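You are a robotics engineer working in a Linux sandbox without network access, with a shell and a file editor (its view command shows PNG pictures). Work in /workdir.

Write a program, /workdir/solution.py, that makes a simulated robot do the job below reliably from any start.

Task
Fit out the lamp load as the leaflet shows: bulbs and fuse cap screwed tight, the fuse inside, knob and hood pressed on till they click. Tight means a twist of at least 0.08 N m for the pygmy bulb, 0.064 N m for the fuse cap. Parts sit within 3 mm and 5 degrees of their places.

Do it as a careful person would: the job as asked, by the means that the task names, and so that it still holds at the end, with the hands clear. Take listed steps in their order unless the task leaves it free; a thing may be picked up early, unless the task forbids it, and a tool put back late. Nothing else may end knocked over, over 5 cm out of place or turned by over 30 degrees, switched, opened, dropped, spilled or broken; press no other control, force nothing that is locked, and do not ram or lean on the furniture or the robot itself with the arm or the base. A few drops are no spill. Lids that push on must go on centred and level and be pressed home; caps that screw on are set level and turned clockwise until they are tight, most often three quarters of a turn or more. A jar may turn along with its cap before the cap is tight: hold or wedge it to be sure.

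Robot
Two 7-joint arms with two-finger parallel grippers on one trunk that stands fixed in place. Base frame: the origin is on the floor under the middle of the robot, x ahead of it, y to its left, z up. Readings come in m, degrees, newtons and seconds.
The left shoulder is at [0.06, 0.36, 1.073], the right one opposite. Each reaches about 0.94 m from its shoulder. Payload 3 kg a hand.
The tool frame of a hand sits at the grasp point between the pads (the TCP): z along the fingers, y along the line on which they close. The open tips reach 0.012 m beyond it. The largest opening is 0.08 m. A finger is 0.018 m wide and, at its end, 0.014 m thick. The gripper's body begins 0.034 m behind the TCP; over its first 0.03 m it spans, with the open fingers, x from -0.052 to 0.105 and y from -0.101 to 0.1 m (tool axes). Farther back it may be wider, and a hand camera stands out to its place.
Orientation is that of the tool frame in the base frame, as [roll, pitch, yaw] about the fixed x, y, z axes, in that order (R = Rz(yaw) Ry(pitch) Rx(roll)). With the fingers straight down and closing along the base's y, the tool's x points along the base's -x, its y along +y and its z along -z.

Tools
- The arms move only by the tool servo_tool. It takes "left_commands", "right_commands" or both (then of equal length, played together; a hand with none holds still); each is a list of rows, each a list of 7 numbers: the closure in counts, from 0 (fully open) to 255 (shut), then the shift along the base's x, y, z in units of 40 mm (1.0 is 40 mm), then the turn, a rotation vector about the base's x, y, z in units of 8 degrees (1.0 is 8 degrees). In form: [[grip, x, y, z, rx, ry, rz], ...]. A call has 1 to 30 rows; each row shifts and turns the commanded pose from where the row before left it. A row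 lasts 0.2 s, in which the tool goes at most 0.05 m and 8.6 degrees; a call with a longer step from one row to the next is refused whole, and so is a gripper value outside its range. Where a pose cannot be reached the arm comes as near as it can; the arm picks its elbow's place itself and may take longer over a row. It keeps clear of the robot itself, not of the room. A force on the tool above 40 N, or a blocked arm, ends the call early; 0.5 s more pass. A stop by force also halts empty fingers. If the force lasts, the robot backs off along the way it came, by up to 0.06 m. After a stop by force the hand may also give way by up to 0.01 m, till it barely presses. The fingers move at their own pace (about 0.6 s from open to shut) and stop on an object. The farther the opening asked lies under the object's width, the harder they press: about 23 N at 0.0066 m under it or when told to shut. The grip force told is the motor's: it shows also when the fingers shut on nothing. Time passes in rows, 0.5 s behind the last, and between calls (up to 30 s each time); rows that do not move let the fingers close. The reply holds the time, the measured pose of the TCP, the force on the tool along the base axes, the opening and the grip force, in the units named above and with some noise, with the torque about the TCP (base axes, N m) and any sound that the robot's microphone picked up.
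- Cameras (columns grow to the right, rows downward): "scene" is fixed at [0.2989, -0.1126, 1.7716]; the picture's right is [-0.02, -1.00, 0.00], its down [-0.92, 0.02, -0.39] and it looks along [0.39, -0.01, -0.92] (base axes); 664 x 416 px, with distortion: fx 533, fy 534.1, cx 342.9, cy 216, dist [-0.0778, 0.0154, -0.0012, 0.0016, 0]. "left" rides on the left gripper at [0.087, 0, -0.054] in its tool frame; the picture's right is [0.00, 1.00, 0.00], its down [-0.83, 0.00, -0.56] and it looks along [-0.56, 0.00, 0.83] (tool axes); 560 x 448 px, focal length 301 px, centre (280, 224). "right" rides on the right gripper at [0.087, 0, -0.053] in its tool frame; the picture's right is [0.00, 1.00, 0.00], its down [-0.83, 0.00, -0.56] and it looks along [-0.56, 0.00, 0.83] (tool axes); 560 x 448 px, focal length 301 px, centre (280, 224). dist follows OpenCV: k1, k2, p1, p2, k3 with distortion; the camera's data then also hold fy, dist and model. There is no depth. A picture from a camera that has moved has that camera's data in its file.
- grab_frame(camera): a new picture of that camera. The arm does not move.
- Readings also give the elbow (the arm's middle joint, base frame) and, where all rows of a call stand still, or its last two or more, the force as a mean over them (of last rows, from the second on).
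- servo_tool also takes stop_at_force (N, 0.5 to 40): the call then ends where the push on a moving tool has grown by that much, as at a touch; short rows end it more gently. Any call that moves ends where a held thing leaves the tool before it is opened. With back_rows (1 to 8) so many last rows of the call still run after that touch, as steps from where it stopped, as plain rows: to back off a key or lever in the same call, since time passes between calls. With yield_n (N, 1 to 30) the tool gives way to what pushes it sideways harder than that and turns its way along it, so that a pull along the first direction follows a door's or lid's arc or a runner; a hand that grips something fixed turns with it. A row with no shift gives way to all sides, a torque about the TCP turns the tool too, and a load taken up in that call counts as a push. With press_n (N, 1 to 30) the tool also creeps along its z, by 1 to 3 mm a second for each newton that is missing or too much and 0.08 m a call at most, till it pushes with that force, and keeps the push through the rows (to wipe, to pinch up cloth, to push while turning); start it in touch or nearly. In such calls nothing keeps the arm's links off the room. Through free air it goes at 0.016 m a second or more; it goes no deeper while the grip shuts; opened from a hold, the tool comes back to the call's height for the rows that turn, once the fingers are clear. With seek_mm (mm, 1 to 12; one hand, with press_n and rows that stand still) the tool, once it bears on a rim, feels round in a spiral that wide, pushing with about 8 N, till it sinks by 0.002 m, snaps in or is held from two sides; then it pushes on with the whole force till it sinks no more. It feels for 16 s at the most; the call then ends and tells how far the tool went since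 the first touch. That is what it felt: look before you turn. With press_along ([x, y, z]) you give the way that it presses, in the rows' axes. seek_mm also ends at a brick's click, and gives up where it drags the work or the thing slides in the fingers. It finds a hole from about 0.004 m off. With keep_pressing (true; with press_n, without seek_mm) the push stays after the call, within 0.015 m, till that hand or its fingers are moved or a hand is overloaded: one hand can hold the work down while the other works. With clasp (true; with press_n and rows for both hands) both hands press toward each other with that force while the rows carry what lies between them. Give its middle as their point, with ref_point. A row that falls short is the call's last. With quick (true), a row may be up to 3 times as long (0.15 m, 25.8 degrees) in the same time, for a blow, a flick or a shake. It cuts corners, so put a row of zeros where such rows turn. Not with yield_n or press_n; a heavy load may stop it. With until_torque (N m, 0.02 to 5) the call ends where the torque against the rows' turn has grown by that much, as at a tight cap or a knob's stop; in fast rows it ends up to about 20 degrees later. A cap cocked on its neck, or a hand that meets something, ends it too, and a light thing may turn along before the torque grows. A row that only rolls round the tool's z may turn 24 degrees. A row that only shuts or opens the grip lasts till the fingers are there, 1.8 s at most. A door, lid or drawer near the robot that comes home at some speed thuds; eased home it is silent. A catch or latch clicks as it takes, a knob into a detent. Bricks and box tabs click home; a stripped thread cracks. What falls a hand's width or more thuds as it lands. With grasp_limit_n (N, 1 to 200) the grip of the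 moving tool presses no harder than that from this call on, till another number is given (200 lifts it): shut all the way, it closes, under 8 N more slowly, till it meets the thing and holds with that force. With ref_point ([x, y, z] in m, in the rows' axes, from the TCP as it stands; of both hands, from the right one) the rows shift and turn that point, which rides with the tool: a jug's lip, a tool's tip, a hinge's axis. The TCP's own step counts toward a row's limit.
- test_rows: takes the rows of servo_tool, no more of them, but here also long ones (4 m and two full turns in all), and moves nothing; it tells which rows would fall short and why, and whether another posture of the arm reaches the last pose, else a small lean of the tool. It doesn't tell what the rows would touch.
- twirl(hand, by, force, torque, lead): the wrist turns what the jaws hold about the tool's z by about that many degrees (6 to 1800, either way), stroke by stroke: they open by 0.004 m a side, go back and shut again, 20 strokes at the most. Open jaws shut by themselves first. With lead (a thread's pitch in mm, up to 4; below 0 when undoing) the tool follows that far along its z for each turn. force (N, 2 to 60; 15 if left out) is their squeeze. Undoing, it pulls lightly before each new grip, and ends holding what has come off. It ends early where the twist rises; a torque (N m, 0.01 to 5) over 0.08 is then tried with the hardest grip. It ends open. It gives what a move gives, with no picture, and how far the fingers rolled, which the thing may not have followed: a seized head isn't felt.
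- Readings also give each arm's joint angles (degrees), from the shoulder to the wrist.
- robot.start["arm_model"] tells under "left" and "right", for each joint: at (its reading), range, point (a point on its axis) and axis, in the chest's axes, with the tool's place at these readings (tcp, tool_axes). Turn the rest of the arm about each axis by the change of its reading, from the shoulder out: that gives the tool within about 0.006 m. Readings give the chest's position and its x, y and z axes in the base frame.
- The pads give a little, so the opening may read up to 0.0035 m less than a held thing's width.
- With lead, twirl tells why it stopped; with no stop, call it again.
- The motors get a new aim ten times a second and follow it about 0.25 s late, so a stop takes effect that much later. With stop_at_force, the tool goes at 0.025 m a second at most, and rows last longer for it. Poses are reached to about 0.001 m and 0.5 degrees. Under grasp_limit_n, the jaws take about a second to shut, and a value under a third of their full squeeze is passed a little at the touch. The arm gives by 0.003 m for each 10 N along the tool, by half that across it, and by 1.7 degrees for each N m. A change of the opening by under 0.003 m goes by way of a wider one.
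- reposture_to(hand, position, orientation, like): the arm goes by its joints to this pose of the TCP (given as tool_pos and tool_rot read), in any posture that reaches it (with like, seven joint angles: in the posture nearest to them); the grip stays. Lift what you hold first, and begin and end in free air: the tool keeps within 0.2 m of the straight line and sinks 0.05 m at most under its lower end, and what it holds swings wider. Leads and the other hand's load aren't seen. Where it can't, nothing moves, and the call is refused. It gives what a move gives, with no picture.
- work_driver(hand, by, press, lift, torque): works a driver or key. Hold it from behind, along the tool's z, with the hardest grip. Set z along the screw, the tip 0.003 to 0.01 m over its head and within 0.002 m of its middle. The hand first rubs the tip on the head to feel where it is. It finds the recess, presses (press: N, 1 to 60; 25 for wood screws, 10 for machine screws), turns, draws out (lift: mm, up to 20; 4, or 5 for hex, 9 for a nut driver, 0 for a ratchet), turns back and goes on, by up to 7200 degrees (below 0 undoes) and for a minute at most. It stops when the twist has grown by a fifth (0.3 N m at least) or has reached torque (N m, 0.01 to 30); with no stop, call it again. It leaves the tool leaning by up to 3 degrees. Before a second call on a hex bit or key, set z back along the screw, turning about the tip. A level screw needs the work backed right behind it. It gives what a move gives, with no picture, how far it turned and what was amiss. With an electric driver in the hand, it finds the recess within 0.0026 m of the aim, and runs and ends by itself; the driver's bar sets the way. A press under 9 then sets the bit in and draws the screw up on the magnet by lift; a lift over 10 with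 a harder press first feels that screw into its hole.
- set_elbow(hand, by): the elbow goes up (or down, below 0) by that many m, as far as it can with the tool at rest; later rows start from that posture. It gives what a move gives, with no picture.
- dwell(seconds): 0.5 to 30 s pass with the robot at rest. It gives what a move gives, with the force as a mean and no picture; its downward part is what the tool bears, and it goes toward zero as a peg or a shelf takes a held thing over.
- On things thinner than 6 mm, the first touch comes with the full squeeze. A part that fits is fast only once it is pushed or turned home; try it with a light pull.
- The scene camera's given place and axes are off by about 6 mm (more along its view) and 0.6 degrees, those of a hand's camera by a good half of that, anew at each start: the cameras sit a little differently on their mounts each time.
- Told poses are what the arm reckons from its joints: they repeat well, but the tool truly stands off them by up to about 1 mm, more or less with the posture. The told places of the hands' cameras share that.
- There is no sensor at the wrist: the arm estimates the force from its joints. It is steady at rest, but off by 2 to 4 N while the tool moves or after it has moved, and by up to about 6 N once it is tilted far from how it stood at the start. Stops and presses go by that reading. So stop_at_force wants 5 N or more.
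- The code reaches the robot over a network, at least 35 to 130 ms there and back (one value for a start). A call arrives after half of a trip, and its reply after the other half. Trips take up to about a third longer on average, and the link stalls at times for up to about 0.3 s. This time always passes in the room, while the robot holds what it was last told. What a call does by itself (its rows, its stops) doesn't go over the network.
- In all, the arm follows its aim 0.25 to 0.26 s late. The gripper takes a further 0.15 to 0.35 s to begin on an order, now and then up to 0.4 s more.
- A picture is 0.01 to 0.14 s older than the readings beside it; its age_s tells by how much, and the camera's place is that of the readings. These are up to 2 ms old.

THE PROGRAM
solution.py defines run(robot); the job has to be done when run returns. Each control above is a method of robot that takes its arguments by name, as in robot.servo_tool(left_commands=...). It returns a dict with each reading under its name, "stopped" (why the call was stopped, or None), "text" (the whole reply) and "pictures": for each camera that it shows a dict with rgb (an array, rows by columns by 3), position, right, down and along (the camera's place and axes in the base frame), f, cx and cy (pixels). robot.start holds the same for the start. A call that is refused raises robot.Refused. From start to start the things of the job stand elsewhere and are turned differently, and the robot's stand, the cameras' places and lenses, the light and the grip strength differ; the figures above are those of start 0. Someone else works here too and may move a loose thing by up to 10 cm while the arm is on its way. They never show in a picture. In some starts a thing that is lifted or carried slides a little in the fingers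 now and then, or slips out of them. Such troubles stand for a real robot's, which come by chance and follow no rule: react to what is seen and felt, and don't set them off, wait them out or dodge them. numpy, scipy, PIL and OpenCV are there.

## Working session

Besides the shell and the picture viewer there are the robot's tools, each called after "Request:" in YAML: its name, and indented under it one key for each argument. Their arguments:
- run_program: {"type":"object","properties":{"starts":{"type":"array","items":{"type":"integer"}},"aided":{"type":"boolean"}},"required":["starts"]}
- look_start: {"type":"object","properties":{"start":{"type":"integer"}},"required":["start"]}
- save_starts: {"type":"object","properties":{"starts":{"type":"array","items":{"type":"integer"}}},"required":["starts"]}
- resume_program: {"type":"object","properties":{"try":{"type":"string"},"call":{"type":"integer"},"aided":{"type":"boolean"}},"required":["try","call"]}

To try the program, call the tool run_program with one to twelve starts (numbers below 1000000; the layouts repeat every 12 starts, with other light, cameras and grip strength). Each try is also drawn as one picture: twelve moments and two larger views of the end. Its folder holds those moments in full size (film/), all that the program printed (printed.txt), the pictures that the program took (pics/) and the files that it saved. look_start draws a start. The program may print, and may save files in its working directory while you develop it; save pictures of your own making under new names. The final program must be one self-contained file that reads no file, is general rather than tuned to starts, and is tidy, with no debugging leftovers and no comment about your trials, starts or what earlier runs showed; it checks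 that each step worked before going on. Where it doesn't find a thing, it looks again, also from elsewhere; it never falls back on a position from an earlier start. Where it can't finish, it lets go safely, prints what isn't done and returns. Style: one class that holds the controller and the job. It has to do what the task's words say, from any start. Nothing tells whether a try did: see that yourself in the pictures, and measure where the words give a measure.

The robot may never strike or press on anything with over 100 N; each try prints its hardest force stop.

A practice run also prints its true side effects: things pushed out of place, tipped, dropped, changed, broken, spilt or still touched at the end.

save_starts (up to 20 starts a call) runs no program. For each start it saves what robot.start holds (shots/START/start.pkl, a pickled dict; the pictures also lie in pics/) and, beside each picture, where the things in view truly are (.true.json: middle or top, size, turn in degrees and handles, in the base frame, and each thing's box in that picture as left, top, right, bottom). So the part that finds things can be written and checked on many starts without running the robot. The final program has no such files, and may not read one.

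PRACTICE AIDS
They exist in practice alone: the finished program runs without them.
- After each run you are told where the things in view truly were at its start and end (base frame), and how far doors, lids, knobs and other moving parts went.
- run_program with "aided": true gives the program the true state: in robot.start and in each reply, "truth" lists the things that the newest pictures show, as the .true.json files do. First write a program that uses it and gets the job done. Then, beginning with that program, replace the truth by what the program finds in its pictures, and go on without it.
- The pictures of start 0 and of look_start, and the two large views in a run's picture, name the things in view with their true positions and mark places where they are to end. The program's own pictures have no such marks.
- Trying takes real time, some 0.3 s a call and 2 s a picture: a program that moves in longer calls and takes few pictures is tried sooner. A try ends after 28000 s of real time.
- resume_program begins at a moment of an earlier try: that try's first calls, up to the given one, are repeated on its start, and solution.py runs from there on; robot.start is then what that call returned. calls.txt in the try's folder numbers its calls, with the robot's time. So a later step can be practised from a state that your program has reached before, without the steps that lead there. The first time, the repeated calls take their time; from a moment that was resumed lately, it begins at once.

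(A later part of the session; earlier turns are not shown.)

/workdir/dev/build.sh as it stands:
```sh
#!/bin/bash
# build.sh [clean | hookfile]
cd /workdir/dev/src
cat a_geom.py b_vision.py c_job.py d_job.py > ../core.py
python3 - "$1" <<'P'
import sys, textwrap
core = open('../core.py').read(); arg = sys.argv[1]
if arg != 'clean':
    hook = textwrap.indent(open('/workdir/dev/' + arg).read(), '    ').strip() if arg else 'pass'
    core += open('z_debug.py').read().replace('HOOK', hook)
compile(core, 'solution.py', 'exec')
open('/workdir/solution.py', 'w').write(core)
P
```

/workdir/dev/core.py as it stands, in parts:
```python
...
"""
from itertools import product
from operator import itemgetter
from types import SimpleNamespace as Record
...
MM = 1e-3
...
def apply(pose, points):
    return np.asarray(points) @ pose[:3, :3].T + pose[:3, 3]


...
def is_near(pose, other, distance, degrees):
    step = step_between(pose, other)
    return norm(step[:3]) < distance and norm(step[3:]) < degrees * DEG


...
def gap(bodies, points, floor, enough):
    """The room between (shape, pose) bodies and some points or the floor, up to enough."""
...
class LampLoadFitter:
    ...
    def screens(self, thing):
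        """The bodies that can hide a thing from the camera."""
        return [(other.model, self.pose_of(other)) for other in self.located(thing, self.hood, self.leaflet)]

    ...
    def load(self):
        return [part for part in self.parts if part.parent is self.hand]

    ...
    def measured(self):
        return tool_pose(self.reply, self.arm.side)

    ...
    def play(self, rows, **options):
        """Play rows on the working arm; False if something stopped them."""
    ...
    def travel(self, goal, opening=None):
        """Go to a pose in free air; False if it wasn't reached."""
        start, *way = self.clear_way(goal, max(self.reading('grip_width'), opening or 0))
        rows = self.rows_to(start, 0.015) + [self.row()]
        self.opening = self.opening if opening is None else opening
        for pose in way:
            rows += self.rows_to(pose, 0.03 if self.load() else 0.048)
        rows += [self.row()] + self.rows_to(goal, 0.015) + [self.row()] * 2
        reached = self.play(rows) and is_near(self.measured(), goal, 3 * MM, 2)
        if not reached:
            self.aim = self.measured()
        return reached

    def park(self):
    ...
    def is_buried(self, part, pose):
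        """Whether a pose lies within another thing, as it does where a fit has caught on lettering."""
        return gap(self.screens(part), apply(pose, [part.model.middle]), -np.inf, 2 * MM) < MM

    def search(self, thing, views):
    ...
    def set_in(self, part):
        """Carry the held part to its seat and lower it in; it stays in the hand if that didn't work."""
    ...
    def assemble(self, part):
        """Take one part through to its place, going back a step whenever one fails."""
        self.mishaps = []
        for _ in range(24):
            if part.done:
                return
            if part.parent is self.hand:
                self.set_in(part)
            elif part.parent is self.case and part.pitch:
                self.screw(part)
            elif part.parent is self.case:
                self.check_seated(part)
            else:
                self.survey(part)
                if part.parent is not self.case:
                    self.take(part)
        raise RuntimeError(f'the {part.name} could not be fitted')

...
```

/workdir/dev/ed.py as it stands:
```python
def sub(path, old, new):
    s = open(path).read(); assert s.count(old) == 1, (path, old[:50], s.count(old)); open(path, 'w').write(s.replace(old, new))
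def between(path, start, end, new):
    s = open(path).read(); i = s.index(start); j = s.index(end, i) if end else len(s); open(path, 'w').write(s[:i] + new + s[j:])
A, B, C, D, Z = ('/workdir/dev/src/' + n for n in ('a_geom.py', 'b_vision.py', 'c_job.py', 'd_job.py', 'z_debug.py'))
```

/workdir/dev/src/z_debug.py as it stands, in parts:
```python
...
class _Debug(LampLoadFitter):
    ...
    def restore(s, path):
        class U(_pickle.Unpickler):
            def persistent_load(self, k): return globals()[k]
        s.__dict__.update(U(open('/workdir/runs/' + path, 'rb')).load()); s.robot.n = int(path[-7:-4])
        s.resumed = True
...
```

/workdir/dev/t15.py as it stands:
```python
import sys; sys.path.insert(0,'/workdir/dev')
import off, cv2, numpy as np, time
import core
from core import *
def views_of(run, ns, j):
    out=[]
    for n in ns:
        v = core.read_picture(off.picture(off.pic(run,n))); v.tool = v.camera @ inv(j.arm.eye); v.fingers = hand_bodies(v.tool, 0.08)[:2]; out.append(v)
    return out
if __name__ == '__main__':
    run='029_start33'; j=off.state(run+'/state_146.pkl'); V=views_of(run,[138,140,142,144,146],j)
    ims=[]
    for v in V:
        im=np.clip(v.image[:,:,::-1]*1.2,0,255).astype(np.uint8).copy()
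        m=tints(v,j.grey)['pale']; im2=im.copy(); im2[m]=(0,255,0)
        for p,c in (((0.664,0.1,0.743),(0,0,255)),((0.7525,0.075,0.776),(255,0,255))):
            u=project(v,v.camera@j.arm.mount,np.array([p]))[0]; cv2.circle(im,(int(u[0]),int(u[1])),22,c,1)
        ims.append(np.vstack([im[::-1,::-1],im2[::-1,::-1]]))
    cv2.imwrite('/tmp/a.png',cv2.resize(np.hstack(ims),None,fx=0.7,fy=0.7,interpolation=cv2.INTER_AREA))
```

```bash
cd /workdir/dev; python3 ev.py 043 | cut -c1-200; sed -n '/DROP fuse /,/FAILED/p' /workdir/runs/043_start34/log.txt | grep -v "^ track \(case\|rack\|hood\|knob\|fuse cap\)\|grab_frame" | cut -c1-190 | head -70
```

```text
043_start33 END 709s wall 1108 [  {'survey bulb': 5, 'pick bulb': 5, 'survey fuse': 2, 'pick fuse': 2, 'survey fuse cap': 2, 'pick fuse cap': 2, 'survey knob': 4, 'pick knob': 4, 'set_in knob': 3, 'pu
     DROP bulb 7
     #37 search bulb err(0.1 0.1 0.4)tilt 78
     DROP bulb 4
     #116 search bulb err(0.7 -0.2 -0.4)tilt 78
     DROP fuse 76
     #162 search fuse err(0.2 -0.0 0.4)tilt 90
     DROP fuse cap 1
     #210 search fuse cap err(0.3 -0.6 0.2)tilt 90
     DROP knob 2
     #262 search knob err(0.7 -0.5 0.7)tilt 86
     #284 search knob err(0.1 0.1 1.0)tilt 86
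     #307 search knob err(0.4 -0.4 -0.1)tilt 0
043_start34 END 750s wall 1144 [  {'survey bulb': 5, 'pick bulb': 5, 'set_in bulb': 21, 'survey fuse': 2, 'withdraw': 2, 'survey fuse cap': 5, 'pick fuse cap': 5, 'set_in fuse cap': 3, 'put_down fuse 
     DROP bulb 10
     #36 search bulb err(0.8 0.5 -0.6)tilt 78
     DROP bulb 1
     #135 search bulb err(-0.0 0.1 -0.2)tilt 78
     DROP fuse 3
     #178 search fuse err(0.7 -1.5 -2.9)tilt 90
     FAILED the fuse cannot be gripped where it is
     #186 pick fuse cap: track fuse cap -> False err(-40.9 52.1 -0.7)
     #196 search fuse cap err(0.4 -0.4 -0.3)tilt 0
     DROP fuse cap 2
     #219 search fuse cap err(1.1 0.3 -0.9)tilt 89
     #243 search fuse cap err(-0.2 -0.9 -1.1)tilt 89
     #266 search fuse cap err(1.2 0.5 -1.1)tilt 89
     DROP knob 7
     #319 search knob err(0.6 -0.5 -0.2)tilt 86
043_start36 END 660s wall 1017 [  {'survey bulb': 5, 'pick bulb': 5, 'survey fuse': 2, 'pick fuse': 2, 'survey fuse cap': 2, 'pick fuse cap': 2, 'survey knob': 3, 'pick knob': 3, 'set_in knob': 2, 'pu
     DROP bulb 9
     #36 search bulb err(-0.4 -1.5 0.0)tilt 90
     DROP bulb 1
     #110 search bulb err(-0.2 -1.2 -0.6)tilt 78
     DROP fuse 62
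     #155 search fuse err(-0.1 -1.0 0.0)tilt 90
     DROP fuse cap 1
     #197 search fuse cap err(0.6 -0.1 -0.3)tilt 89
     DROP knob 2
     #252 search knob err(0.5 -0.3 0.3)tilt 86
     #274 search knob err(0.2 -0.4 -0.2)tilt 0
043_start38 END 646s wall 975 [T  {'survey bulb': 5, 'pick bulb': 5, 'survey fuse': 2, 'pick fuse': 2, 'survey fuse cap': 2, 'pick fuse cap': 2, 'survey knob': 3, 'pick knob': 3, 'set_in knob': 2, 'pu
     DROP bulb 0
     #36 search bulb err(-0.2 -0.6 -0.3)tilt 78
     DROP bulb 7
     #110 search bulb err(0.4 -0.1 -0.2)tilt 78
     DROP fuse 7
     #157 search fuse err(0.8 0.0 0.3)tilt 90
     DROP fuse cap 3
     #203 search fuse cap err(0.1 -0.1 0.0)tilt 89
     DROP knob 0
     #253 search knob err(0.6 -0.1 -0.6)tilt 86
     #276 search knob err(0.6 0.1 -0.4)tilt 0
DROP fuse 3
   #165 325s servo30  (663.5 -71.9 767.4) -50/-121 F 0.5 -1.3 1.8 Mz 0.15 E(295 133 1077) w5.8 11.1 off 0.4 0.1 0.2|0.0 -0.1 -0.2 
   #166 327s servo7 {'stop_at_force': 7} (663.4 -72.1 755.2) -50/-121 F 0.2 -0.4 2.3 Mz 0.15 E(294 132 1065) w5.8 11.3 off 0.3 -0.1 0.0|0.0 -0.1 -0.2 
   #167 328s servo1  (663.4 -72.1 755.2) -50/-121 F 0.3 -0.5 2.1 Mz 0.15 E(294 132 1065) w19.8 0.1 off 0.3 -0.1 0.0|0.0 -0.1 -0.2 
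   #168 330s servo5  (663.3 -72.2 800.4) -50/-121 F 0.1 1.1 1.8 Mz 0.05 E(296 136 1105) w19.8 0.0 off 0.2 -0.2 0.2|0.0 -0.1 -0.2 
>> survey fuse #168 330s wall 545
   #169 335s servo24  (626.8 50.2 1065.4) -5/0 F 1.1 1.4 0.1 Mz 0.25 E(240 302 1339) w80.0 0.0 off 0.1 0.1 0.4|0.0 -0.2 -0.0 
 track fuse -> False  LOST  TRUE [([0.67, -0.059, 0.743], 90)] 
   #171 339s servo15  (717.3 79.0 952.2) 0/35 F -0.2 -0.7 1.9 Mz 0.22 E(304 287 1277) w80.0 0.0 off 0.4 -0.4 -0.2|0.2 0.0 -0.4 
   #173 343s servo15  (725.6 85.2 873.5) 22/-20 F 1.2 -0.2 -0.1 Mz 0.17 E(316 316 1271) w80.0 0.0 off 0.1 -0.3 -0.4|0.2 -0.1 -0.2 
   #175 347s servo15  (795.3 118.7 894.3) 10/-90 F -0.8 1.2 -1.2 Mz 0.13 E(369 353 1180) w80.0 0.0 off -0.2 0.0 -0.1|0.1 -0.2 -0.1 
   #177 350s servo15  (705.2 41.8 985.3) 0/-50 F -1.0 -0.1 -0.6 Mz 0.02 E(317 313 1268) w80.0 0.1 off -0.2 0.3 -0.1|0.1 -0.2 0.0 
 track fuse -> False  LOST  TRUE [([0.67, -0.059, 0.743], 90)] 
 search fuse -> None 0.18/37 0.18/74 0.22/73 0.19/70 0.36/107 0.70/77 0.73/77 (680.1 -48.6 736.1) h-128.6 t75.1  err(0.7 -1.5 -2.9) true yaw 148.0 tilt 90 cpu 9.7
 plan_pick fuse -> None  (680.1 -48.6 736.1) h-128.6 t75.1  err(0.7 -1.5 -2.9) true yaw 148.0 tilt 90 
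>> fetch fuse #178 350s wall 580
   #179 365s servo17  (540.5 41.5 1082.4) 0/-0 F -0.8 0.9 -1.2 Mz 0.06 E(159 315 1381) w80.0 0.0 off 0.4 0.0 -0.4|0.0 0.0 -0.1 
   #180 367s repos0 {'hand': 'left', 'position': [0.4401, 0.3601, 1.0828], 'orientation': [180, 0, 180], 'like': [5.4, -22.5, 7.1, 148.3, 3.3, 54.1, 9.9]} (440.0 360.0 1082.8) 0/0 F 0.2 -2.0
 plan_pick fuse -> None  (680.1 -48.6 736.1) h-128.6 t75.1  err(0.7 -1.5 -2.9) true yaw 148.0 tilt 90 
FAILED the fuse cannot be gripped where it is
DROP fuse cap 2
   #205 419s servo30  (680.2 -1.5 772.9) -45/-170 F -0.3 -4.0 -0.8 Mz 0.56 E(333 246 1212) w22.8 15.8 off -0.3 0.3 1.0|-0.2 0.1 -0.1 
   #206 420s servo2  (680.4 -1.3 772.9) -45/-170 F -0.4 -3.4 -0.7 Mz 0.48 E(333 246 1212) w22.8 16.3 off -0.1 0.5 1.0|-0.2 0.1 -0.0 
   #207 422s servo7 {'stop_at_force': 7} (680.6 -1.6 760.8) -45/-170 F -0.9 -1.9 0.8 Mz 0.26 E(336 244 1203) w22.8 15.4 off 0.1 0.2 0.9|-0.2 0.1 -0.0 
   #208 423s servo1  (680.6 -1.6 760.7) -45/-170 F -0.7 -1.8 1.0 Mz 0.2 E(336 244 1203) w37.8 0.1 off 0.1 0.2 0.8|-0.2 0.1 -0.0 
   #209 425s servo5  (680.3 -1.3 805.4) -45/-170 F -1.8 -1.9 -0.4 Mz 0.02 E(325 255 1232) w37.8 0.0 off -0.2 0.5 0.5|-0.3 0.2 -0.1 
>> survey fuse cap #209 425s wall 669
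   #210 431s servo28  (626.8 50.6 1065.4) -5/0 F 0.3 -0.4 1.2 Mz -0.04 E(240 300 1339) w79.6 0.0 off 0.1 0.5 0.4|-0.0 0.1 0.1 
   #212 435s servo15  (716.7 79.5 952.8) 0/35 F 0.6 0.7 1.5 Mz 0.15 E(304 288 1278) w79.6 0.0 off -0.2 0.1 0.4|-0.1 -0.1 -0.1 
   #214 438s servo15  (725.4 85.9 874.5) 22/-20 F -0.3 -1.2 -0.1 Mz 0.18 E(314 313 1273) w79.6 0.1 off -0.1 0.4 0.6|-0.0 0.0 -0.1 
   #216 442s servo15  (795.1 118.9 894.6) 10/-90 F -2.2 1.4 -1.0 Mz 0.14 E(369 354 1180) w79.6 0.1 off -0.4 0.2 0.2|-0.0 -0.0 0.2 
   #218 446s servo15  (705.3 42.1 985.7) -0/-50 F 0.5 -0.1 1.6 Mz 0.27 E(316 310 1269) w79.6 0.1 off -0.1 0.6 0.3|0.1 0.1 0.1 
 search fuse cap -> None 0.32/398 0.29/506 0.00/0 0.00/0 0.23/456 0.89/351 0.88/358 (679.9 1.1 751.3) h9.5 t90.8  err(1.1 0.3 -0.9) true yaw 99.0 tilt 89 cpu 4.8
 plan_pick fuse cap ->   (679.9 1.1 751.3) h9.5 t90.8  err(1.1 0.3 -0.9) true yaw 99.0 tilt 89 cpu 6.9
>> pick fuse cap #219 446s wall 705
   #220 463s servo22  (695.4 4.2 802.9) -29/-170 F -1.2 -0.7 0.0 Mz 0.32 E(350 296 1209) w37.6 0.0 off -0.2 0.4 0.4|0.0 -0.1 0.1 
   #222 464s servo2  (694.9 3.4 789.2) -29/-171 F -1.2 -1.0 0.1 Mz 0.26 E(353 293 1201) w37.6 0.1 off -0.3 0.4 -0.1|0.0 -0.2 -0.0 
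   #223 466s servo7 {'stop_at_force': 8} (695.0 3.4 757.7) -29/-171 F -0.7 -1.1 -1.0 Mz 0.37 E(360 287 1181) w37.6 0.1 off -0.2 0.4 0.4|0.0 -0.2 0.1 
   #224 467s servo1  (695.0 3.5 757.9) -29/-171 F -0.5 -1.0 -0.7 Mz 0.33 E(359 287 1181) w37.6 0.0 off -0.2 0.5 0.6|0.0 -0.2 0.1 
   #226 468s servo2  (695.0 3.6 757.8) -29/-171 F -0.5 -0.8 -0.5 Mz 0.27 E(359 287 1181) w37.6 0.0 off -0.4 0.9 1.1|0.0 -0.2 0.0 
   #227 469s servo2  (695.8 2.5 756.7) -29/-171 F -0.2 -1.5 -0.7 Mz 0.22 E(360 286 1179) w37.6 0.1 off 0.5 -0.2 0.0|0.0 -0.2 0.0 
   #228 470s servo2  (695.8 2.5 756.8) -29/-171 F 0.1 -1.7 -0.9 Mz 0.21 E(360 287 1179) w37.6 0.0 off 0.5 -0.2 0.1|-0.4 0.0 0.1 
   #229 471s servo1 {'grasp_limit_n': 20} (695.8 2.6 756.8) -29/-171 F -0.2 -1.7 -1.0 Mz 0.22 E(360 287 1179) w23.4 17.9 off 0.5 -0.1 0.1|-0.4 0.0 0.1 
>> set_in fuse cap #229 471s wall 730
>> put_down fuse cap #229 471s wall 730
   #230 477s servo25  (667.5 140.5 787.3) -30/-20 F 0.8 0.9 1.0 Mz 0.04 E(370 304 1158) w23.4 18.1 off 0.1 -0.2 -0.1|-0.0 -0.3 -0.2 
   #231 481s servo16 {'stop_at_force': 7} (666.8 141.3 756.9) -30/-20 F 0.6 1.6 2.3 Mz 0.38 E(374 301 1140) w23.4 17.9 off -0.6 0.6 0.0|-0.0 -0.3 -0.2 
   #232 482s servo1  (667.9 140.4 756.9) -30/-20 F 0.8 1.8 0.2 Mz 0.45 E(374 300 1139) w37.4 0.0 off 0.5 -0.3 0.0|-0.0 -0.3 -0.2 
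   #233 484s servo5  (667.2 140.9 801.8) -30/-20 F 0.0 1.2 0.6 Mz 0.2 E(369 308 1165) w37.4 0.1 off -0.2 0.2 -0.1|-0.0 -0.3 -0.2 
>> survey fuse cap #233 484s wall 747
   #234 488s servo16  (626.6 50.3 1065.3) -5/-0 F -0.7 -0.1 -0.3 Mz 0.07 E(250 317 1335) w80.0 0.1 off -0.1 0.2 0.2|-0.1 0.1 -0.1 
   #236 491s servo15  (716.8 79.1 952.5) 0/35 F -0.3 -0.4 1.4 Mz 0.16 E(311 303 1274) w80.0 0.1 off -0.1 -0.3 0.1|0.1 -0.2 0.2 
   #238 495s servo15  (725.1 85.1 873.9) 22/-20 F -1.6 -0.9 0.0 Mz 0.23 E(322 334 1266) w80.0 0.0 off -0.4 -0.4 0.0|-0.0 -0.1 -0.0 
   #240 499s servo15  (795.3 118.9 894.4) 10/-90 F 0.6 -0.3 -0.2 Mz 0.17 E(372 364 1170) w80.0 0.0 off -0.2 0.2 0.0|-0.1 -0.0 0.2 
   #242 502s servo15  (705.5 42.1 985.6) 0/-50 F 1.1 -0.7 -0.1 Mz 0.13 E(325 326 1261) w80.0 0.0 off 0.2 0.6 0.1|-0.1 0.1 -0.1 
 search fuse cap -> None 0.43/281 0.36/361 0.00/0 0.32/83 0.33/57 0.38/82 0.22/456 (658.3 143.7 750.6) h-20.3 t88.8  err(-0.2 -0.9 -1.1) true yaw -110.0 tilt 89 cpu 5.4
 plan_pick fuse cap ->   (658.3 143.7 750.6) h-20.3 t88.8  err(-0.2 -0.9 -1.1) true yaw -110.0 tilt 89 cpu 7.7
>> pick fuse cap #243 502s wall 782
   #244 520s servo14  (676.1 136.7 800.2) -4/-20 F -0.8 0.1 1.1 Mz 0.19 E(345 359 1233) w38.0 0.1 off -0.7 -0.2 -0.1|-0.1 -0.1 0.2 
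   #246 522s servo2  (676.8 137.4 787.9) -4/-20 F 0.1 0.9 0.7 Mz 0.2 E(349 358 1226) w38.0 0.1 off -0.0 -0.1 0.9|-0.1 -0.2 -0.1 
   #247 524s servo7 {'stop_at_force': 8} (676.5 137.5 754.9) -4/-20 F 0.1 0.6 0.4 Mz 0.34 E(358 354 1207) w38.0 0.2 off -0.3 -0.0 -0.1|-0.0 -0.1 -0.1 
   #248 524s servo1  (676.6 137.5 755.1) -4/-20 F 0.3 0.6 0.0 Mz 0.32 E(358 354 1207) w38.0 0.1 off -0.2 -0.0 0.1|-0.1 -0.2 -0.1 
   #250 525s servo2  (676.6 137.5 755.0) -4/-20 F 0.4 0.5 0.2 Mz 0.34 E(358 354 1207) w38.0 0.0 off -0.4 -0.1 0.0|-0.1 -0.3 -0.2 
   #251 527s servo1 {'grasp_limit_n': 20} (676.8 137.9 755.2) -4/-20 F -0.6 0.5 -0.1 Mz 0.15 E(358 357 1206) w23.2 18.0 off -0.2 0.3 0.2|-0.0 -0.3 0.0 
>> set_in fuse cap #251 527s wall 805
>> put_down fuse cap #251 527s wall 805
   #252 534s servo29  (664.4 2.1 785.2) -5/160 F -0.4 -0.9 0.2 Mz 0.11 E(376 352 1157) w23.2 17.8 off 0.1 0.2 -0.1|0.0 0.1 0.5 
   #253 538s servo16 {'stop_at_force': 7} (664.4 1.9 755.2) -5/160 F 1.2 -0.7 -0.2 Mz 0.25 E(379 346 1140) w23.2 18.5 off 0.1 -0.0 0.4|0.0 0.1 0.5 
   #254 539s servo1  (664.4 1.9 755.1) -5/160 F 0.6 -0.2 -0.1 Mz 0.24 E(379 346 1140) w37.2 0.1 off 0.1 -0.0 0.3|0.0 0.1 -0.0 
   #255 540s servo5  (664.6 2.3 799.5) -5/160 F 1.4 0.9 -1.2 Mz 0.13 E(374 356 1164) w37.2 0.1 off 0.3 0.4 -0.3|0.0 0.0 -0.0 
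```

```bash
cd /workdir/dev; grep -n ">> \|DROP" /workdir/runs/043_start34/log.txt | sed -n 1,45p | cut -c1-60 | paste - - - | cut -c1-170; awk '/DROP bulb 10/,/DROP bulb 1$/' /workdir/runs/043_start34/log.txt | grep -v "^ track \(rack\|hood\|knob\|fuse cap\)\|grab_frame" | sed -n 22,75p | cut -c1-215
```

```text
3:>> find_case  #2 4s wall 3	32:>> survey bulb #12 22s wall 77	41:>> pick bulb #14 50s wall 101
53:DROP bulb 10	58:>> survey bulb #26 73s wall 135	81:>> pick bulb #36 93s wall 175
95:>> set_in bulb #46 118s wall 201	97:>> set_in bulb #47 121s wall 206	99:>> set_in bulb #48 123s wall 211
101:>> set_in bulb #49 125s wall 215	103:>> set_in bulb #50 126s wall 219	105:>> set_in bulb #51 128s wall 222
107:>> set_in bulb #52 129s wall 225	109:>> set_in bulb #53 131s wall 228	111:>> set_in bulb #54 133s wall 231
113:>> set_in bulb #55 134s wall 234	115:>> set_in bulb #56 136s wall 237	117:>> set_in bulb #57 137s wall 239
119:>> set_in bulb #58 139s wall 243	121:>> set_in bulb #59 140s wall 246	123:>> set_in bulb #60 142s wall 248
125:>> set_in bulb #61 143s wall 250	127:>> set_in bulb #62 144s wall 253	129:>> set_in bulb #63 146s wall 255
131:>> set_in bulb #64 147s wall 257	161:>> survey bulb #85 172s wall 301	170:>> pick bulb #87 176s wall 309
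182:>> set_in bulb #95 188s wall 323	206:>> survey bulb #110 207s wall 363	215:>> pick bulb #112 212s wall 370
228:DROP bulb 1	233:>> survey bulb #125 235s wall 405	256:>> pick bulb #135 256s wall 447
269:>> set_in bulb #144 284s wall 474	284:>> survey fuse #154 301s wall 505	293:>> pick fuse #156 306s wall 511
305:DROP fuse 3	310:>> survey fuse #168 330s wall 545	333:>> fetch fuse #178 350s wall 580
338:>> withdraw  #180 367s wall 594	341:>> survey fuse cap #182 371s wall 598	350:>> pick fuse cap #184 375s wall 603
354:>> survey fuse cap #186 380s wall 609	376:>> pick fuse cap #196 398s wall 634	388:DROP fuse cap 2
   #40 113s servo7 {'stop_at_force': 8} (654.5 -106.7 755.9) -49/-140 F 0.5 -2.0 0.4 Mz 0.26 E(306 149 1110) w39.4 0.1 off 0.1 1.1 -0.2|-0.0 0.1 -0.4 
   #41 114s servo1  (654.5 -106.8 756.2) -49/-140 F 0.6 -2.0 0.7 Mz 0.26 E(306 149 1110) w39.4 0.1 off 0.1 1.0 0.1|-0.0 0.1 -0.4 
 track bulb -> True 0.93/154 0.93/154 (686.8 -80.1 744.1) h-139.5 t74.4  err(1.1 0.1 -0.7) true yaw 139.0 tilt 78 
 track bulb -> True 0.91/260 0.91/260 (686.8 -80.1 744.2) h-139.5 t74.4  err(1.1 -0.0 -0.6) true yaw 139.0 tilt 78 
   #43 115s servo2  (654.5 -106.8 756.1) -49/-140 F 0.9 -2.0 -0.1 Mz 0.36 E(306 148 1108) w39.4 0.2 off -0.1 0.9 0.1|-0.0 0.1 0.1 
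   #44 116s servo2  (654.6 -106.8 756.3) -49/-140 F 1.1 -2.0 0.1 Mz 0.32 E(306 148 1108) w39.4 0.0 off 0.0 0.9 0.3|-0.0 0.1 0.1 
   #45 117s servo2  (654.9 -108.1 756.2) -49/-140 F 0.8 -1.1 0.3 Mz 0.3 E(306 147 1107) w39.4 0.0 off 0.3 -0.5 0.3|-0.0 0.1 0.1 
   #46 118s servo1 {'grasp_limit_n': 15} (655.0 -108.1 756.3) -49/-140 F 0.6 -1.3 0.4 Mz 0.27 E(306 147 1107) w25.2 13.3 off 0.4 -0.5 0.4|-0.0 0.1 0.1 
>> set_in bulb #46 118s wall 201
   #47 121s servo30  (680.2 -85.3 818.1) -37/-113 F -0.4 0.4 0.6 Mz 0.07 E(292 133 1040) w25.2 12.7 off -136.8 -100.8 -42.0|55.2 54.2 -118.5 
>> set_in bulb #47 121s wall 206
   #48 123s servo24  (681.5 -82.0 823.0) -36/-110 F -0.2 -0.5 1.2 Mz 0.23 E(295 135 1045) w25.2 12.9 off -135.5 -97.4 -37.1|53.0 53.5 -116.7 
>> set_in bulb #48 123s wall 211
   #49 125s servo24  (681.8 -80.5 825.3) -35/-109 F 0.3 -0.3 2.1 Mz 0.05 E(298 137 1050) w25.2 13.1 off -135.2 -95.9 -34.8|52.1 53.4 -116.5 
>> set_in bulb #49 125s wall 215
   #50 126s servo24  (681.6 -78.9 827.2) -35/-109 F 0.7 -0.4 2.1 Mz 0.24 E(299 138 1055) w25.2 13.4 off -135.4 -94.3 -32.9|51.3 53.3 -116.0 
>> set_in bulb #50 126s wall 219
   #51 128s servo24  (682.3 -76.8 829.5) -35/-107 F 1.4 -0.8 1.9 Mz 0.24 E(298 138 1049) w25.2 13.1 off -134.7 -92.2 -30.6|50.4 53.3 -115.2 
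>> set_in bulb #51 128s wall 222
   #52 129s servo24  (683.1 -75.3 830.5) -34/-106 F 0.6 0.2 1.5 Mz 0.12 E(299 139 1051) w25.2 12.6 off -133.9 -90.7 -29.6|49.3 53.0 -114.6 
>> set_in bulb #52 129s wall 225
   #53 131s servo23  (683.3 -73.9 834.5) -33/-104 F 0.5 -0.1 0.8 Mz 0.13 E(298 138 1042) w25.2 13.1 off -133.7 -89.3 -25.6|47.4 52.0 -113.0 
>> set_in bulb #53 131s wall 228
   #54 133s servo23  (683.3 -72.6 836.0) -32/-103 F -0.7 0.0 0.3 Mz 0.14 E(303 142 1060) w25.2 13.2 off -133.7 -88.0 -24.1|46.3 51.9 -112.5 
>> set_in bulb #54 133s wall 231
   #55 134s servo23  (683.6 -71.2 838.1) -32/-102 F -0.9 -0.2 1.5 Mz 0.11 E(303 142 1059) w25.2 13.2 off -133.4 -86.6 -22.0|45.4 51.7 -111.9 
>> set_in bulb #55 134s wall 234
   #56 136s servo23  (685.5 -68.2 840.3) -31/-100 F 0.7 0.0 2.1 Mz 0.0 E(305 144 1064) w25.2 12.8 off -131.5 -83.6 -19.8|43.6 51.1 -110.2 
>> set_in bulb #56 136s wall 237
   #57 137s servo23  (685.4 -66.8 840.6) -30/-98 F 0.4 -1.4 1.4 Mz 0.21 E(305 145 1058) w25.2 13.2 off -131.6 -82.2 -19.5|42.1 50.6 -109.3 
>> set_in bulb #57 137s wall 239
   #58 139s servo22  (686.3 -63.2 842.4) -29/-96 F 1.1 -1.0 -0.1 Mz 0.29 E(307 147 1067) w25.2 13.0 off -130.7 -78.6 -17.7|39.7 50.0 -107.5 
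>> set_in bulb #58 139s wall 243
   #59 140s servo22  (686.9 -60.5 843.8) -28/-93 F -0.8 0.1 -0.1 Mz -0.01 E(309 149 1064) w25.2 13.0 off -130.1 -75.9 -16.3|37.4 49.4 -105.7 
>> set_in bulb #59 140s wall 246
   #60 142s servo22  (688.1 -58.3 845.5) -27/-92 F -0.8 0.2 -0.1 Mz 0.15 E(311 151 1065) w25.2 13.2 off -128.9 -73.7 -14.6|36.2 49.0 -104.6 
>> set_in bulb #60 142s wall 248
   #61 143s servo22  (688.9 -56.4 846.5) -26/-90 F -1.2 0.4 0.9 Mz 0.12 E(310 150 1076) w25.2 12.9 off -128.1 -71.8 -13.6|34.5 48.3 -103.1 
>> set_in bulb #61 143s wall 250
   #62 144s servo21  (690.4 -53.9 847.3) -25/-87 F -1.3 -0.5 1.7 Mz 0.12 E(314 154 1069) w25.2 12.8 off -126.6 -69.3 -12.8|32.4 47.6 -101.0 
>> set_in bulb #62 144s wall 253
   #63 146s servo21  (692.7 -50.6 848.5) -23/-84 F -1.2 -0.2 1.1 Mz -0.17 E(317 159 1067) w25.2 13.5 off -124.3 -66.0 -11.6|29.9 46.6 -98.3 
>> set_in bulb #63 146s wall 255
   #64 147s servo20  (700.5 -44.6 850.5) -19/-76 F 0.0 1.0 0.6 Mz 0.24 E(324 167 1067) w25.2 13.3 off -116.5 -60.0 -9.6|24.2 43.7 -92.3 
>> set_in bulb #64 147s wall 257
   #65 151s servo19  (817.4 15.3 860.3) 25/22 F -1.7 1.0 1.6 Mz 0.22 E(313 164 1136) w25.2 12.9 off 0.4 -0.1 0.2|0.2 0.1 -0.1 
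 track_in_hand bulb -> True 0.85/132 0.85/132 (817.0 15.5 814.9) h21.9 t0.2 inhand (19.0 0.2 41.0) h-0.1 t154.8 err(0.1 0.5 -0.2) true yaw -43.0 tilt 4 rel(-0.1 -0.1 -18.0) 
 track case -> True 0.95/697 0.95/697 (795.3 59.8 739.1) h-0.1 t0.1  err(0.3 -0.2 0.9) true yaw -90.0 tilt 0 
   #67 153s servo3  (817.3 14.9 853.5) 25/22 F -2.5 0.6 0.7 Mz 0.14 E(314 164 1132) w25.2 13.2 off 0.1 -0.5 0.2|0.1 0.0 -0.0 
   #68 154s servo2  (817.3 14.9 853.6) 25/22 F -2.7 0.8 0.9 Mz 0.05 E(314 164 1132) w25.2 13.1 off 0.1 -0.5 0.2|0.1 0.0 -0.0 
   #69 155s servo2  (817.3 14.9 853.6) 25/22 F -2.4 0.8 0.7 Mz 0.02 E(314 164 1132) w25.2 12.9 off 0.1 -0.5 0.3|0.1 0.0 -0.0 
 track_in_hand bulb -> True 0.80/133 0.80/133 (816.7 15.4 808.1) h21.9 t0.2 inhand (19.1 0.3 40.9) h-0.1 t154.8 err(-0.2 0.4 -0.9) true yaw -43.0 tilt 4 rel(0.1 0.0 -17.3) 
 track case -> True 0.95/683 0.95/683 (795.2 59.9 739.1) h-0.1 t0.1  err(0.2 -0.0 0.9) true yaw -90.0 tilt 0 
   #71 156s servo2  (817.2 16.1 851.9) 25/22 F -2.1 -0.1 0.4 Mz -0.04 E(314 164 1132) w25.2 13.3 off 0.0 0.5 0.2|0.1 0.1 0.0 
```

```bash
cd /workdir/dev; python3 - <<'P'
import sys; sys.path.insert(0,'/workdir/dev')
from ed import *
sub(A, "from itertools import product\n", "from contextlib import suppress\nfrom itertools import product\n")
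sub(C, '''        reached = self.play(rows) and is_near(self.measured(), goal, 3 * MM, 2)
        if not reached:
            self.aim = self.measured()
        return reached
''', '''        if not self.play(rows):
            return False
        if is_near(self.measured(), goal, 3 * MM, 2):
            return True
        with suppress(self.robot.Refused):
            self.reply = self.robot.set_elbow(hand=self.arm.side, by=0.2)  # a low elbow traps the joints
        self.aim = self.measured()
        return False
''')
sub(C, '''        """Whether a pose lies within another thing, as it does where a fit has caught on lettering."""
        return gap(self.screens(part), apply(pose, [part.model.middle]), -np.inf, 2 * MM) < MM
''', '''        """Whether a pose lies in the worktop or in another thing, as it does where a fit has caught on lettering."""
        return (apply(pose, part.model.corners)[:, 2].min() < self.floor - 3 * MM
                or gap(self.screens(part), apply(pose, [part.model.middle]), -np.inf, 2 * MM) < MM)
''')
P
cat t17.py | head -40; grep -l "off -\?[0-9][0-9]\+\.[0-9] -\?[0-9][0-9]" /workdir/runs/03[07]*/log.txt
cat > h_x.py <<'P'
job.restore('043_start34/state_046.pkl'); job.reply = robot.start
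job.assemble(job.bulbs[0]) if 0 else None
for k in range(4):
    if job.bulbs[0].parent is job.hand: job.set_in(job.bulbs[0])
return
P
./build.sh h_x.py
```

```text
import sys; sys.path.insert(0,'/workdir/dev')
import off, numpy as np, time
from core import *
for st,name in (('029_start33/state_242.pkl','knob'),('029_start36/state_237.pkl','knob'),('029_start34/state_234.pkl','cap'),('029_start38/state_214.pkl','cap'),('029_start33/state_146.pkl','fuse')):
    j=off.state(st); part=getattr(j,name)
    if name=='fuse': part.local=shift(.6646,.0992,.7432)@turn(z=-176.7)@turn(y=90)@frame(-FUSE.middle)
    t0=time.time(); plan=j.plan_pick(part); print(st, off.fmt(j.pose_of(part)), '%.1fs'%(time.time()-t0))
    if plan:
        g=plan[0]; points=j.obstacles(part); c,p=j.best_rest(part,g,points)
        print('   lean %.0f'%np.degrees(np.arctan2(g[0,2],-g[2,2])), plan[1:], j.best_at_seat(part,g,points), c, p is not None and off.fmt(p))
/workdir/runs/030_start46/log.txt
```

Request:
resume_program:
  try: "043_start34"
  call: 46
  aided: true

```text
start 34: the program ran to its end; ended at 130 s after 8 calls; force stops 0; side effects: load bulb0 is still touched; picture: runs/044_start34/film.png
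truly, at the start (base frame, m): slim fuse middle [0.853, 0.213, 0.76], turned -85.0 degrees; pygmy bulb middle [0.713, 0.2, 0.771], turned -85.0 degrees; pygmy bulb middle [0.76, 0.204, 0.771], turned -85.0 degrees; pygmy bulb middle [0.807, 0.209, 0.771], turned -85.0 degrees; fuse cap middle [0.667, 0.139, 0.753], turned -90.0 degrees; cream knob middle [0.689, 0.059, 0.749], turned -55.0 degrees; amber hood middle [0.82, -0.088, 0.78], turned -1.0 degrees; iron cord middle [0.658, 0.429, 0.767]; soldering iron middle [0.66, 0.5, 0.802], turned 0.0 degrees; iron rest middle [0.671, 0.5, 0.789], turned -90.0 degrees; leaflet middle [0.81, -0.384, 0.873], turned -91.0 degrees; bulb rack middle [0.783, 0.207, 0.748], turned -85.0 degrees
truly, at the end (base frame, m): slim fuse middle [0.853, 0.213, 0.76], turned -85.0 degrees; pygmy bulb middle [0.686, -0.067, 0.817], turned 171.0 degrees; pygmy bulb middle [0.76, 0.204, 0.771], turned -85.0 degrees; pygmy bulb middle [0.807, 0.209, 0.771], turned -85.0 degrees; fuse cap middle [0.667, 0.139, 0.753], turned -90.0 degrees; cream knob middle [0.689, 0.059, 0.749], turned -55.0 degrees; amber hood middle [0.82, -0.088, 0.78], turned -1.0 degrees; lamp load case middle [0.795, 0.06, 0.772], turned -90.0 degrees; top drawer unit drawer middle [0.833, 0.06, 0.623], slid to 0.0 (shut 0.0, open 0.485); bulb rack middle [0.783, 0.207, 0.748], turned -85.0 degrees; leaflet middle [0.81, -0.384, 0.873], turned -91.0 degrees; film capacitor middle [1.083, -0.1, 0.839], turned -80.0 degrees; film capacitor middle [1.083, -0.038, 0.839], turned -108.0 degrees; heat sink middle [1.091, -0.09, 0.759], turned -90.0 degrees; film capacitor middle [1.083, -0.098, 0.923], turned -107.0 degrees; heat sink middle [1.091, -0.05, 0.759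], turned -100.0 degrees
truly, parts that move: top drawer unit drawer slides from 0 (shut) to 485 (open) mm: 0 at the start, 0 to 0 on the way, 0 at the end; top middle parts cabinet drawer slides from 0 (shut) to 125 (open) mm: 0 at the start, 0 to 0 on the way, 0 at the end; top right parts cabinet drawer slides from 0 (shut) to 125 (open) mm: 0 at the start, 0 to 0 on the way, 0 at the end; middle drawer unit drawer slides from 0 (shut) to 485 (open) mm: 0 at the start, 0 to 0 on the way, 0 at the end
```

```bash
cd /workdir/dev; cut -c1-330 /workdir/runs/044_start34/log.txt | head -30; cat > h_x.py <<'P'
job.restore('043_start34/state_046.pkl'); job.reply = robot.start
print(robot.start['left_joint angles'], robot.start['arm_model']['left']['range'] if 'arm_model' in robot.start else '')
job.set_in(job.bulbs[0])
print(job.reply['text'][:700])
return
P
python3 -c "
import pickle; s=pickle.load(open('/workdir/shots/0/start.pkl','rb')); print(s['arm_model']['left']['range'])"
```

```text
>> set_in bulb #46 0s wall 119
   #47 121s servo30  (679.8 -85.6 818.7) -37/-113 F 0.0 0.3 0.3 Mz 0.06 E(293 133 1043) w25.2 12.7 off -137.2 -101.1 -41.4|55.0 54.3 -118.4 
   #48 122s set_e0 {'hand': 'left', 'by': 0.2} (679.7 -85.7 818.5) -37/-113 F -1.0 -0.1 0.9 Mz 0.06 E(291 132 1039) w25.2 13.5  
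>> set_in bulb #48 122s wall 126
   #49 124s servo24  (679.7 -84.2 820.9) -36/-112 F 0.2 -1.3 1.6 Mz 0.15 E(294 134 1044) w25.2 13.2 off -137.3 -99.6 -39.2|54.1 54.1 -117.9 
   #50 125s set_e0 {'hand': 'left', 'by': 0.2} (679.8 -84.1 820.8) -36/-112 F 0.3 -1.4 1.9 Mz 0.17 E(294 134 1044) w25.2 12.9  
>> set_in bulb #50 125s wall 132
   #51 127s servo24  (680.0 -82.4 823.2) -37/-111 F 0.3 -0.4 2.2 Mz 0.18 E(296 135 1049) w25.2 12.9 off -137.0 -97.8 -36.9|53.8 54.4 -117.4 
   #52 128s set_e0 {'hand': 'left', 'by': 0.2} (680.0 -82.5 823.2) -37/-111 F 0.3 -0.5 2.4 Mz 0.18 E(296 135 1049) w25.2 12.6  
>> set_in bulb #52 128s wall 136
   #53 129s servo24  (680.7 -81.4 825.1) -36/-110 F 0.3 -0.3 0.4 Mz 0.03 E(299 138 1056) w25.2 12.9 off -136.3 -96.8 -35.0|52.9 53.8 -116.7 
   #54 130s set_e0 {'hand': 'left', 'by': 0.2} (681.1 -81.2 825.6) -36/-110 F 0.9 -0.5 0.6 Mz 0.17 E(297 137 1052) w25.2 12.6  
[[-164.0, 164.0], [-99.0, 99.0], [-164.0, 164.0], [6.0, 174.0], [-164.0, 164.0], [-33.0, 179.0], [-209.0, 119.0]]
```

```bash
cd /workdir/dev; python3 - <<'P'
import sys; sys.path.insert(0,'/workdir/dev')
from ed import *
sub(A, "from contextlib import suppress\n", "")
sub(C, '''        if not self.play(rows):
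            return False
        if is_near(self.measured(), goal, 3 * MM, 2):
            return True
        with suppress(self.robot.Refused):
            self.reply = self.robot.set_elbow(hand=self.arm.side, by=0.2)  # a low elbow traps the joints
        self.aim = self.measured()
        return False
''', '''        reached = self.play(rows) and is_near(self.measured(), goal, 3 * MM, 2)
        if not reached:
            self.aim = self.measured()
        return reached
''')
sub(D, "for _ in range(24):", "for _ in range(36):")
P
./build.sh; cat t16.py | head -30
```

```text
from t15 import *
import re
def case(run, first):
    g=off.grabs(run); ns=[n for n in g if n>first][:5]
    st=sorted(glob.glob(f'/workdir/runs/{run}/state_*.pkl')); s=[x for x in st if int(x[-7:-4])>=ns[-1]][0]
    j=off.state(s.split('runs/')[1]); V=views_of(run,ns,j); return j,V
import glob
for run in ('029_start33','029_start34','029_start36','029_start38'):
    L=open(f'/workdir/runs/{run}/log.txt').read(); k=L.index('DROP fuse '); first=int(re.search(r'>> survey fuse #(\d+)',L[k:]).group(1))
    print(run, first, re.search(r'TRUE.*',L[k:]).group(0))
    j,V=case(run,first)
    trail = []; refine = j.refine; places = j.likely_places
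    def pl(*a):
        for x in places(*a): trail.append([x.trust, 0, 0, '', x.spots.mean(0).round(3), len(x.spots)]); yield x
    def rf(*a):
        r = refine(*a)
        if trail and r.support > trail[-1][1]: trail[-1][1:4] = r.support, r.seen, off.fmt(r.pose@frame(FUSE.middle))
        return r
    j.likely_places, j.refine = pl, rf
    t0=time.time(); j.search(j.fuse,V); print('  %.1fs'%(time.time()-t0), off.fmt(j.pose_of(j.fuse)@frame(FUSE.middle)) if j.is_located(j.fuse) else None)
    for x in trail: print('   %.2f+%.2f/%d %s %s %d'%tuple(x))
```

```bash
cd /workdir/dev; sed "s/for run in (.*):/for run in ('043_start34','043_start33','043_start36','043_start38','029_start33','029_start34','029_start36','029_start38'):/" t16.py > t18.py; python3 t18.py 2>&1 | cut -c1-150 | grep -v "^   -\?0.0[23]+0.[0-4]"
```

```text
043_start34 168 TRUE [([0.67, -0.059, 0.743], 90)] 
  11.9s (670.4 -58.8 743.8) yaw -118.62 tilt 101.29
   0.13+0.18/37 (712.5 198.4 759.5) yaw -0.03 tilt 0.00 [0.712 0.199 0.744] 1
   0.13+0.18/74 (758.9 203.7 759.5) yaw -0.00 tilt 0.00 [0.759 0.203 0.744] 1
   0.13+0.22/73 (806.4 207.4 759.4) yaw -0.01 tilt 0.00 [0.806 0.208 0.744] 1
   0.13+0.19/70 (853.3 212.6 759.6) yaw 0.01 tilt 0.00 [0.853 0.212 0.744] 1
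   -0.03+0.73/77 (670.4 -58.8 743.8) yaw -118.76 tilt 101.29 [ 0.671 -0.057  0.748] 179
   -0.03+0.50/97 (809.9 14.8 805.9) yaw -75.70 tilt 113.05 [0.802 0.024 0.804] 380
   -0.03+0.53/48 (817.8 67.7 803.5) yaw 179.58 tilt 57.58 [0.802 0.065 0.803] 332
043_start33 152 TRUE [([0.667, 0.1, 0.743], 90)] 
  10.9s (667.2 100.0 743.4) yaw -178.76 tilt 90.90
   0.13+0.20/28 (699.4 246.8 760.1) yaw -0.01 tilt 0.00 [0.699 0.246 0.744] 1
   0.13+0.19/27 (746.0 245.1 760.0) yaw -0.01 tilt 0.00 [0.746 0.245 0.744] 1
   0.13+0.25/33 (793.5 243.2 760.0) yaw 0.01 tilt 0.00 [0.793 0.244 0.744] 1
   0.13+0.26/35 (840.5 242.3 760.0) yaw 0.01 tilt 0.00 [0.84  0.242 0.744] 1
   -0.03+0.73/150 (667.2 100.0 743.4) yaw -178.75 tilt 90.90 [0.667 0.101 0.747] 88
   -0.03+0.53/58 (809.8 16.5 803.1) yaw -69.69 tilt 128.25 [0.802 0.024 0.805] 344
   -0.03+0.52/76 (816.6 96.6 803.5) yaw -45.76 tilt 122.94 [0.804 0.108 0.805] 319
043_start36 145 TRUE [([0.667, 0.14, 0.743], 90)] 
  12.6s (666.9 139.0 743.0) yaw -178.68 tilt 90.73
   0.13+0.22/26 (695.1 218.0 759.0) yaw 0.00 tilt 0.00 [0.695 0.217 0.743] 1
   0.13+0.23/25 (741.7 219.7 759.0) yaw -0.01 tilt 0.00 [0.742 0.219 0.743] 1
   0.13+0.26/53 (789.4 221.9 759.1) yaw -0.01 tilt 0.00 [0.789 0.221 0.743] 1
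   0.13+0.19/63 (836.6 223.4 759.1) yaw 0.02 tilt 0.00 [0.836 0.223 0.743] 1
   -0.03+0.69/118 (666.8 139.1 743.1) yaw 1.47 tilt 89.16 [0.668 0.14  0.747] 87
   -0.03+0.51/68 (809.0 16.9 802.5) yaw -70.88 tilt 127.81 [0.802 0.024 0.804] 344
   -0.03+0.54/133 (805.2 110.0 800.5) yaw 0.19 tilt 177.48 [0.803 0.108 0.805] 302
   -0.03+0.53/120 (805.5 67.8 798.5) yaw 103.04 tilt 4.80 [0.801 0.066 0.804] 311
043_start38 147 TRUE [([0.669, 0.1, 0.743], 90)] 
  12.6s (669.8 100.0 743.3) yaw -160.57 tilt 90.56
   0.13+0.21/26 (727.0 226.2 759.3) yaw 0.00 tilt 0.00 [0.727 0.226 0.744] 1
   0.13+0.28/27 (773.4 230.4 759.3) yaw 0.00 tilt 0.00 [0.774 0.23  0.744] 1
   0.13+0.37/33 (820.3 235.2 759.4) yaw 0.00 tilt 0.00 [0.821 0.235 0.744] 1
   0.13+0.24/45 (867.8 239.6 759.7) yaw 0.01 tilt 0.00 [0.867 0.24  0.744] 1
   -0.03+0.74/140 (669.6 99.9 743.3) yaw 18.91 tilt 89.02 [0.669 0.101 0.748] 93
   -0.03+0.57/70 (808.3 17.3 802.8) yaw -72.35 tilt 131.18 [0.802 0.024 0.804] 345
   -0.03+0.54/86 (817.0 111.1 805.9) yaw 13.67 tilt 112.67 [0.803 0.108 0.806] 313
   -0.03+0.54/74 (934.0 -158.7 753.2) yaw 7.13 tilt 84.50 [ 0.917 -0.154  0.766] 197
   -0.03+0.58/142 (805.5 68.0 805.8) yaw -0.28 tilt 0.28 [0.802 0.066 0.805] 309
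029_start33 136 TRUE [([0.664, 0.1, 0.743], 90)] 
  12.2s (664.6 99.2 743.2) yaw -176.69 tilt 90.28
   0.13+0.29/28 (699.5 246.7 759.4) yaw 0.00 tilt 0.00 [0.7   0.246 0.744] 1
   0.13+0.15/27 (746.3 245.2 759.3) yaw -0.00 tilt 0.00 [0.747 0.245 0.744] 1
   0.13+0.28/25 (793.6 243.8 759.3) yaw 0.01 tilt 0.00 [0.794 0.244 0.744] 1
   0.13+0.29/35 (841.0 242.8 759.3) yaw 0.01 tilt 0.00 [0.841 0.243 0.744] 1
   -0.03+0.75/145 (664.6 99.2 743.2) yaw -176.69 tilt 90.28 [0.665 0.1   0.747] 89
   -0.03+0.61/73 (811.7 15.2 806.5) yaw -64.05 tilt 114.18 [0.802 0.023 0.805] 327
   -0.03+0.52/112 (818.2 112.2 808.2) yaw 9.78 tilt 107.38 [0.804 0.107 0.805] 318
   -0.03+0.81/66 (753.2 39.4 774.3) yaw -92.94 tilt 84.16 [0.763 0.033 0.78 ] 112
   -0.03+0.51/105 (807.5 58.8 806.2) yaw -58.37 tilt 115.98 [0.803 0.065 0.805] 328
029_start34 197 TRUE [([0.671, -0.021, 0.743], 90)] 
  12.3s (671.5 -20.7 742.5) yaw 16.23 tilt 89.19
   0.13+0.26/35 (711.7 199.2 758.8) yaw -0.01 tilt 0.00 [0.713 0.199 0.743] 1
   0.13+0.19/74 (758.8 203.9 758.9) yaw 0.02 tilt 0.00 [0.759 0.204 0.743] 1
   0.13+0.23/73 (806.3 207.8 758.7) yaw -0.01 tilt 0.00 [0.806 0.208 0.743] 1
   0.13+0.17/70 (853.5 212.8 759.0) yaw -0.01 tilt 0.00 [0.853 0.212 0.743] 1
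   -0.03+0.72/164 (671.5 -20.7 742.5) yaw 16.26 tilt 89.19 [ 0.672 -0.018  0.747] 175
   -0.03+0.51/117 (803.9 16.9 809.5) yaw 120.22 tilt 58.66 [0.802 0.023 0.803] 379
   -0.03+0.53/137 (808.9 101.5 808.3) yaw -41.08 tilt 108.83 [0.804 0.108 0.804] 322
   -0.03+0.50/111 (810.7 56.8 804.9) yaw 108.34 tilt 64.86 [0.802 0.065 0.803] 320
   -0.03+0.77/99 (752.4 38.9 774.4) yaw 91.03 tilt 88.60 [0.762 0.032 0.78 ] 127
029_start36 139 TRUE [([0.667, 0.139, 0.743], 90)] 
  12.0s (666.5 138.6 743.3) yaw 1.88 tilt 89.03
   0.13+0.14/26 (695.9 216.8 759.1) yaw 0.01 tilt 0.00 [0.696 0.217 0.743] 1
   0.13+0.21/26 (742.4 219.4 759.2) yaw -0.01 tilt 0.00 [0.743 0.219 0.743] 1
   0.13+0.29/51 (789.2 222.1 759.2) yaw -0.01 tilt 0.01 [0.789 0.221 0.743] 1
   0.13+0.20/59 (836.6 223.1 759.2) yaw 0.01 tilt 0.01 [0.836 0.223 0.743] 1
   -0.03+0.74/117 (666.5 138.6 743.3) yaw 1.86 tilt 89.03 [0.668 0.14  0.748] 92
   -0.03+0.54/77 (810.8 15.9 806.4) yaw -66.43 tilt 115.08 [0.801 0.024 0.804] 367
   -0.03+0.52/66 (819.1 109.5 803.7) yaw -168.21 tilt 54.02 [0.803 0.108 0.804] 330
   -0.03+0.55/82 (920.2 -160.1 752.4) yaw 179.71 tilt 89.46 [ 0.917 -0.158  0.766] 129
029_start38 150 TRUE [([0.69, 0.081, 0.743], 90)] 
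  4.0s (690.6 81.1 743.5) yaw -90.70 tilt 89.90
   0.13+0.21/27 (727.4 226.9 758.8) yaw -0.00 tilt 0.00 [0.728 0.226 0.743] 1
   0.13+0.32/27 (773.8 231.2 758.8) yaw -0.01 tilt 0.00 [0.774 0.231 0.743] 1
   0.13+0.29/30 (821.1 235.7 759.0) yaw 0.01 tilt 0.00 [0.821 0.236 0.743] 1
   0.13+0.23/39 (868.3 240.6 759.2) yaw -0.01 tilt 0.00 [0.868 0.24  0.743] 1
   -0.03+0.80/203 (690.6 81.1 743.5) yaw -90.70 tilt 89.90 [0.689 0.081 0.75 ] 145
```

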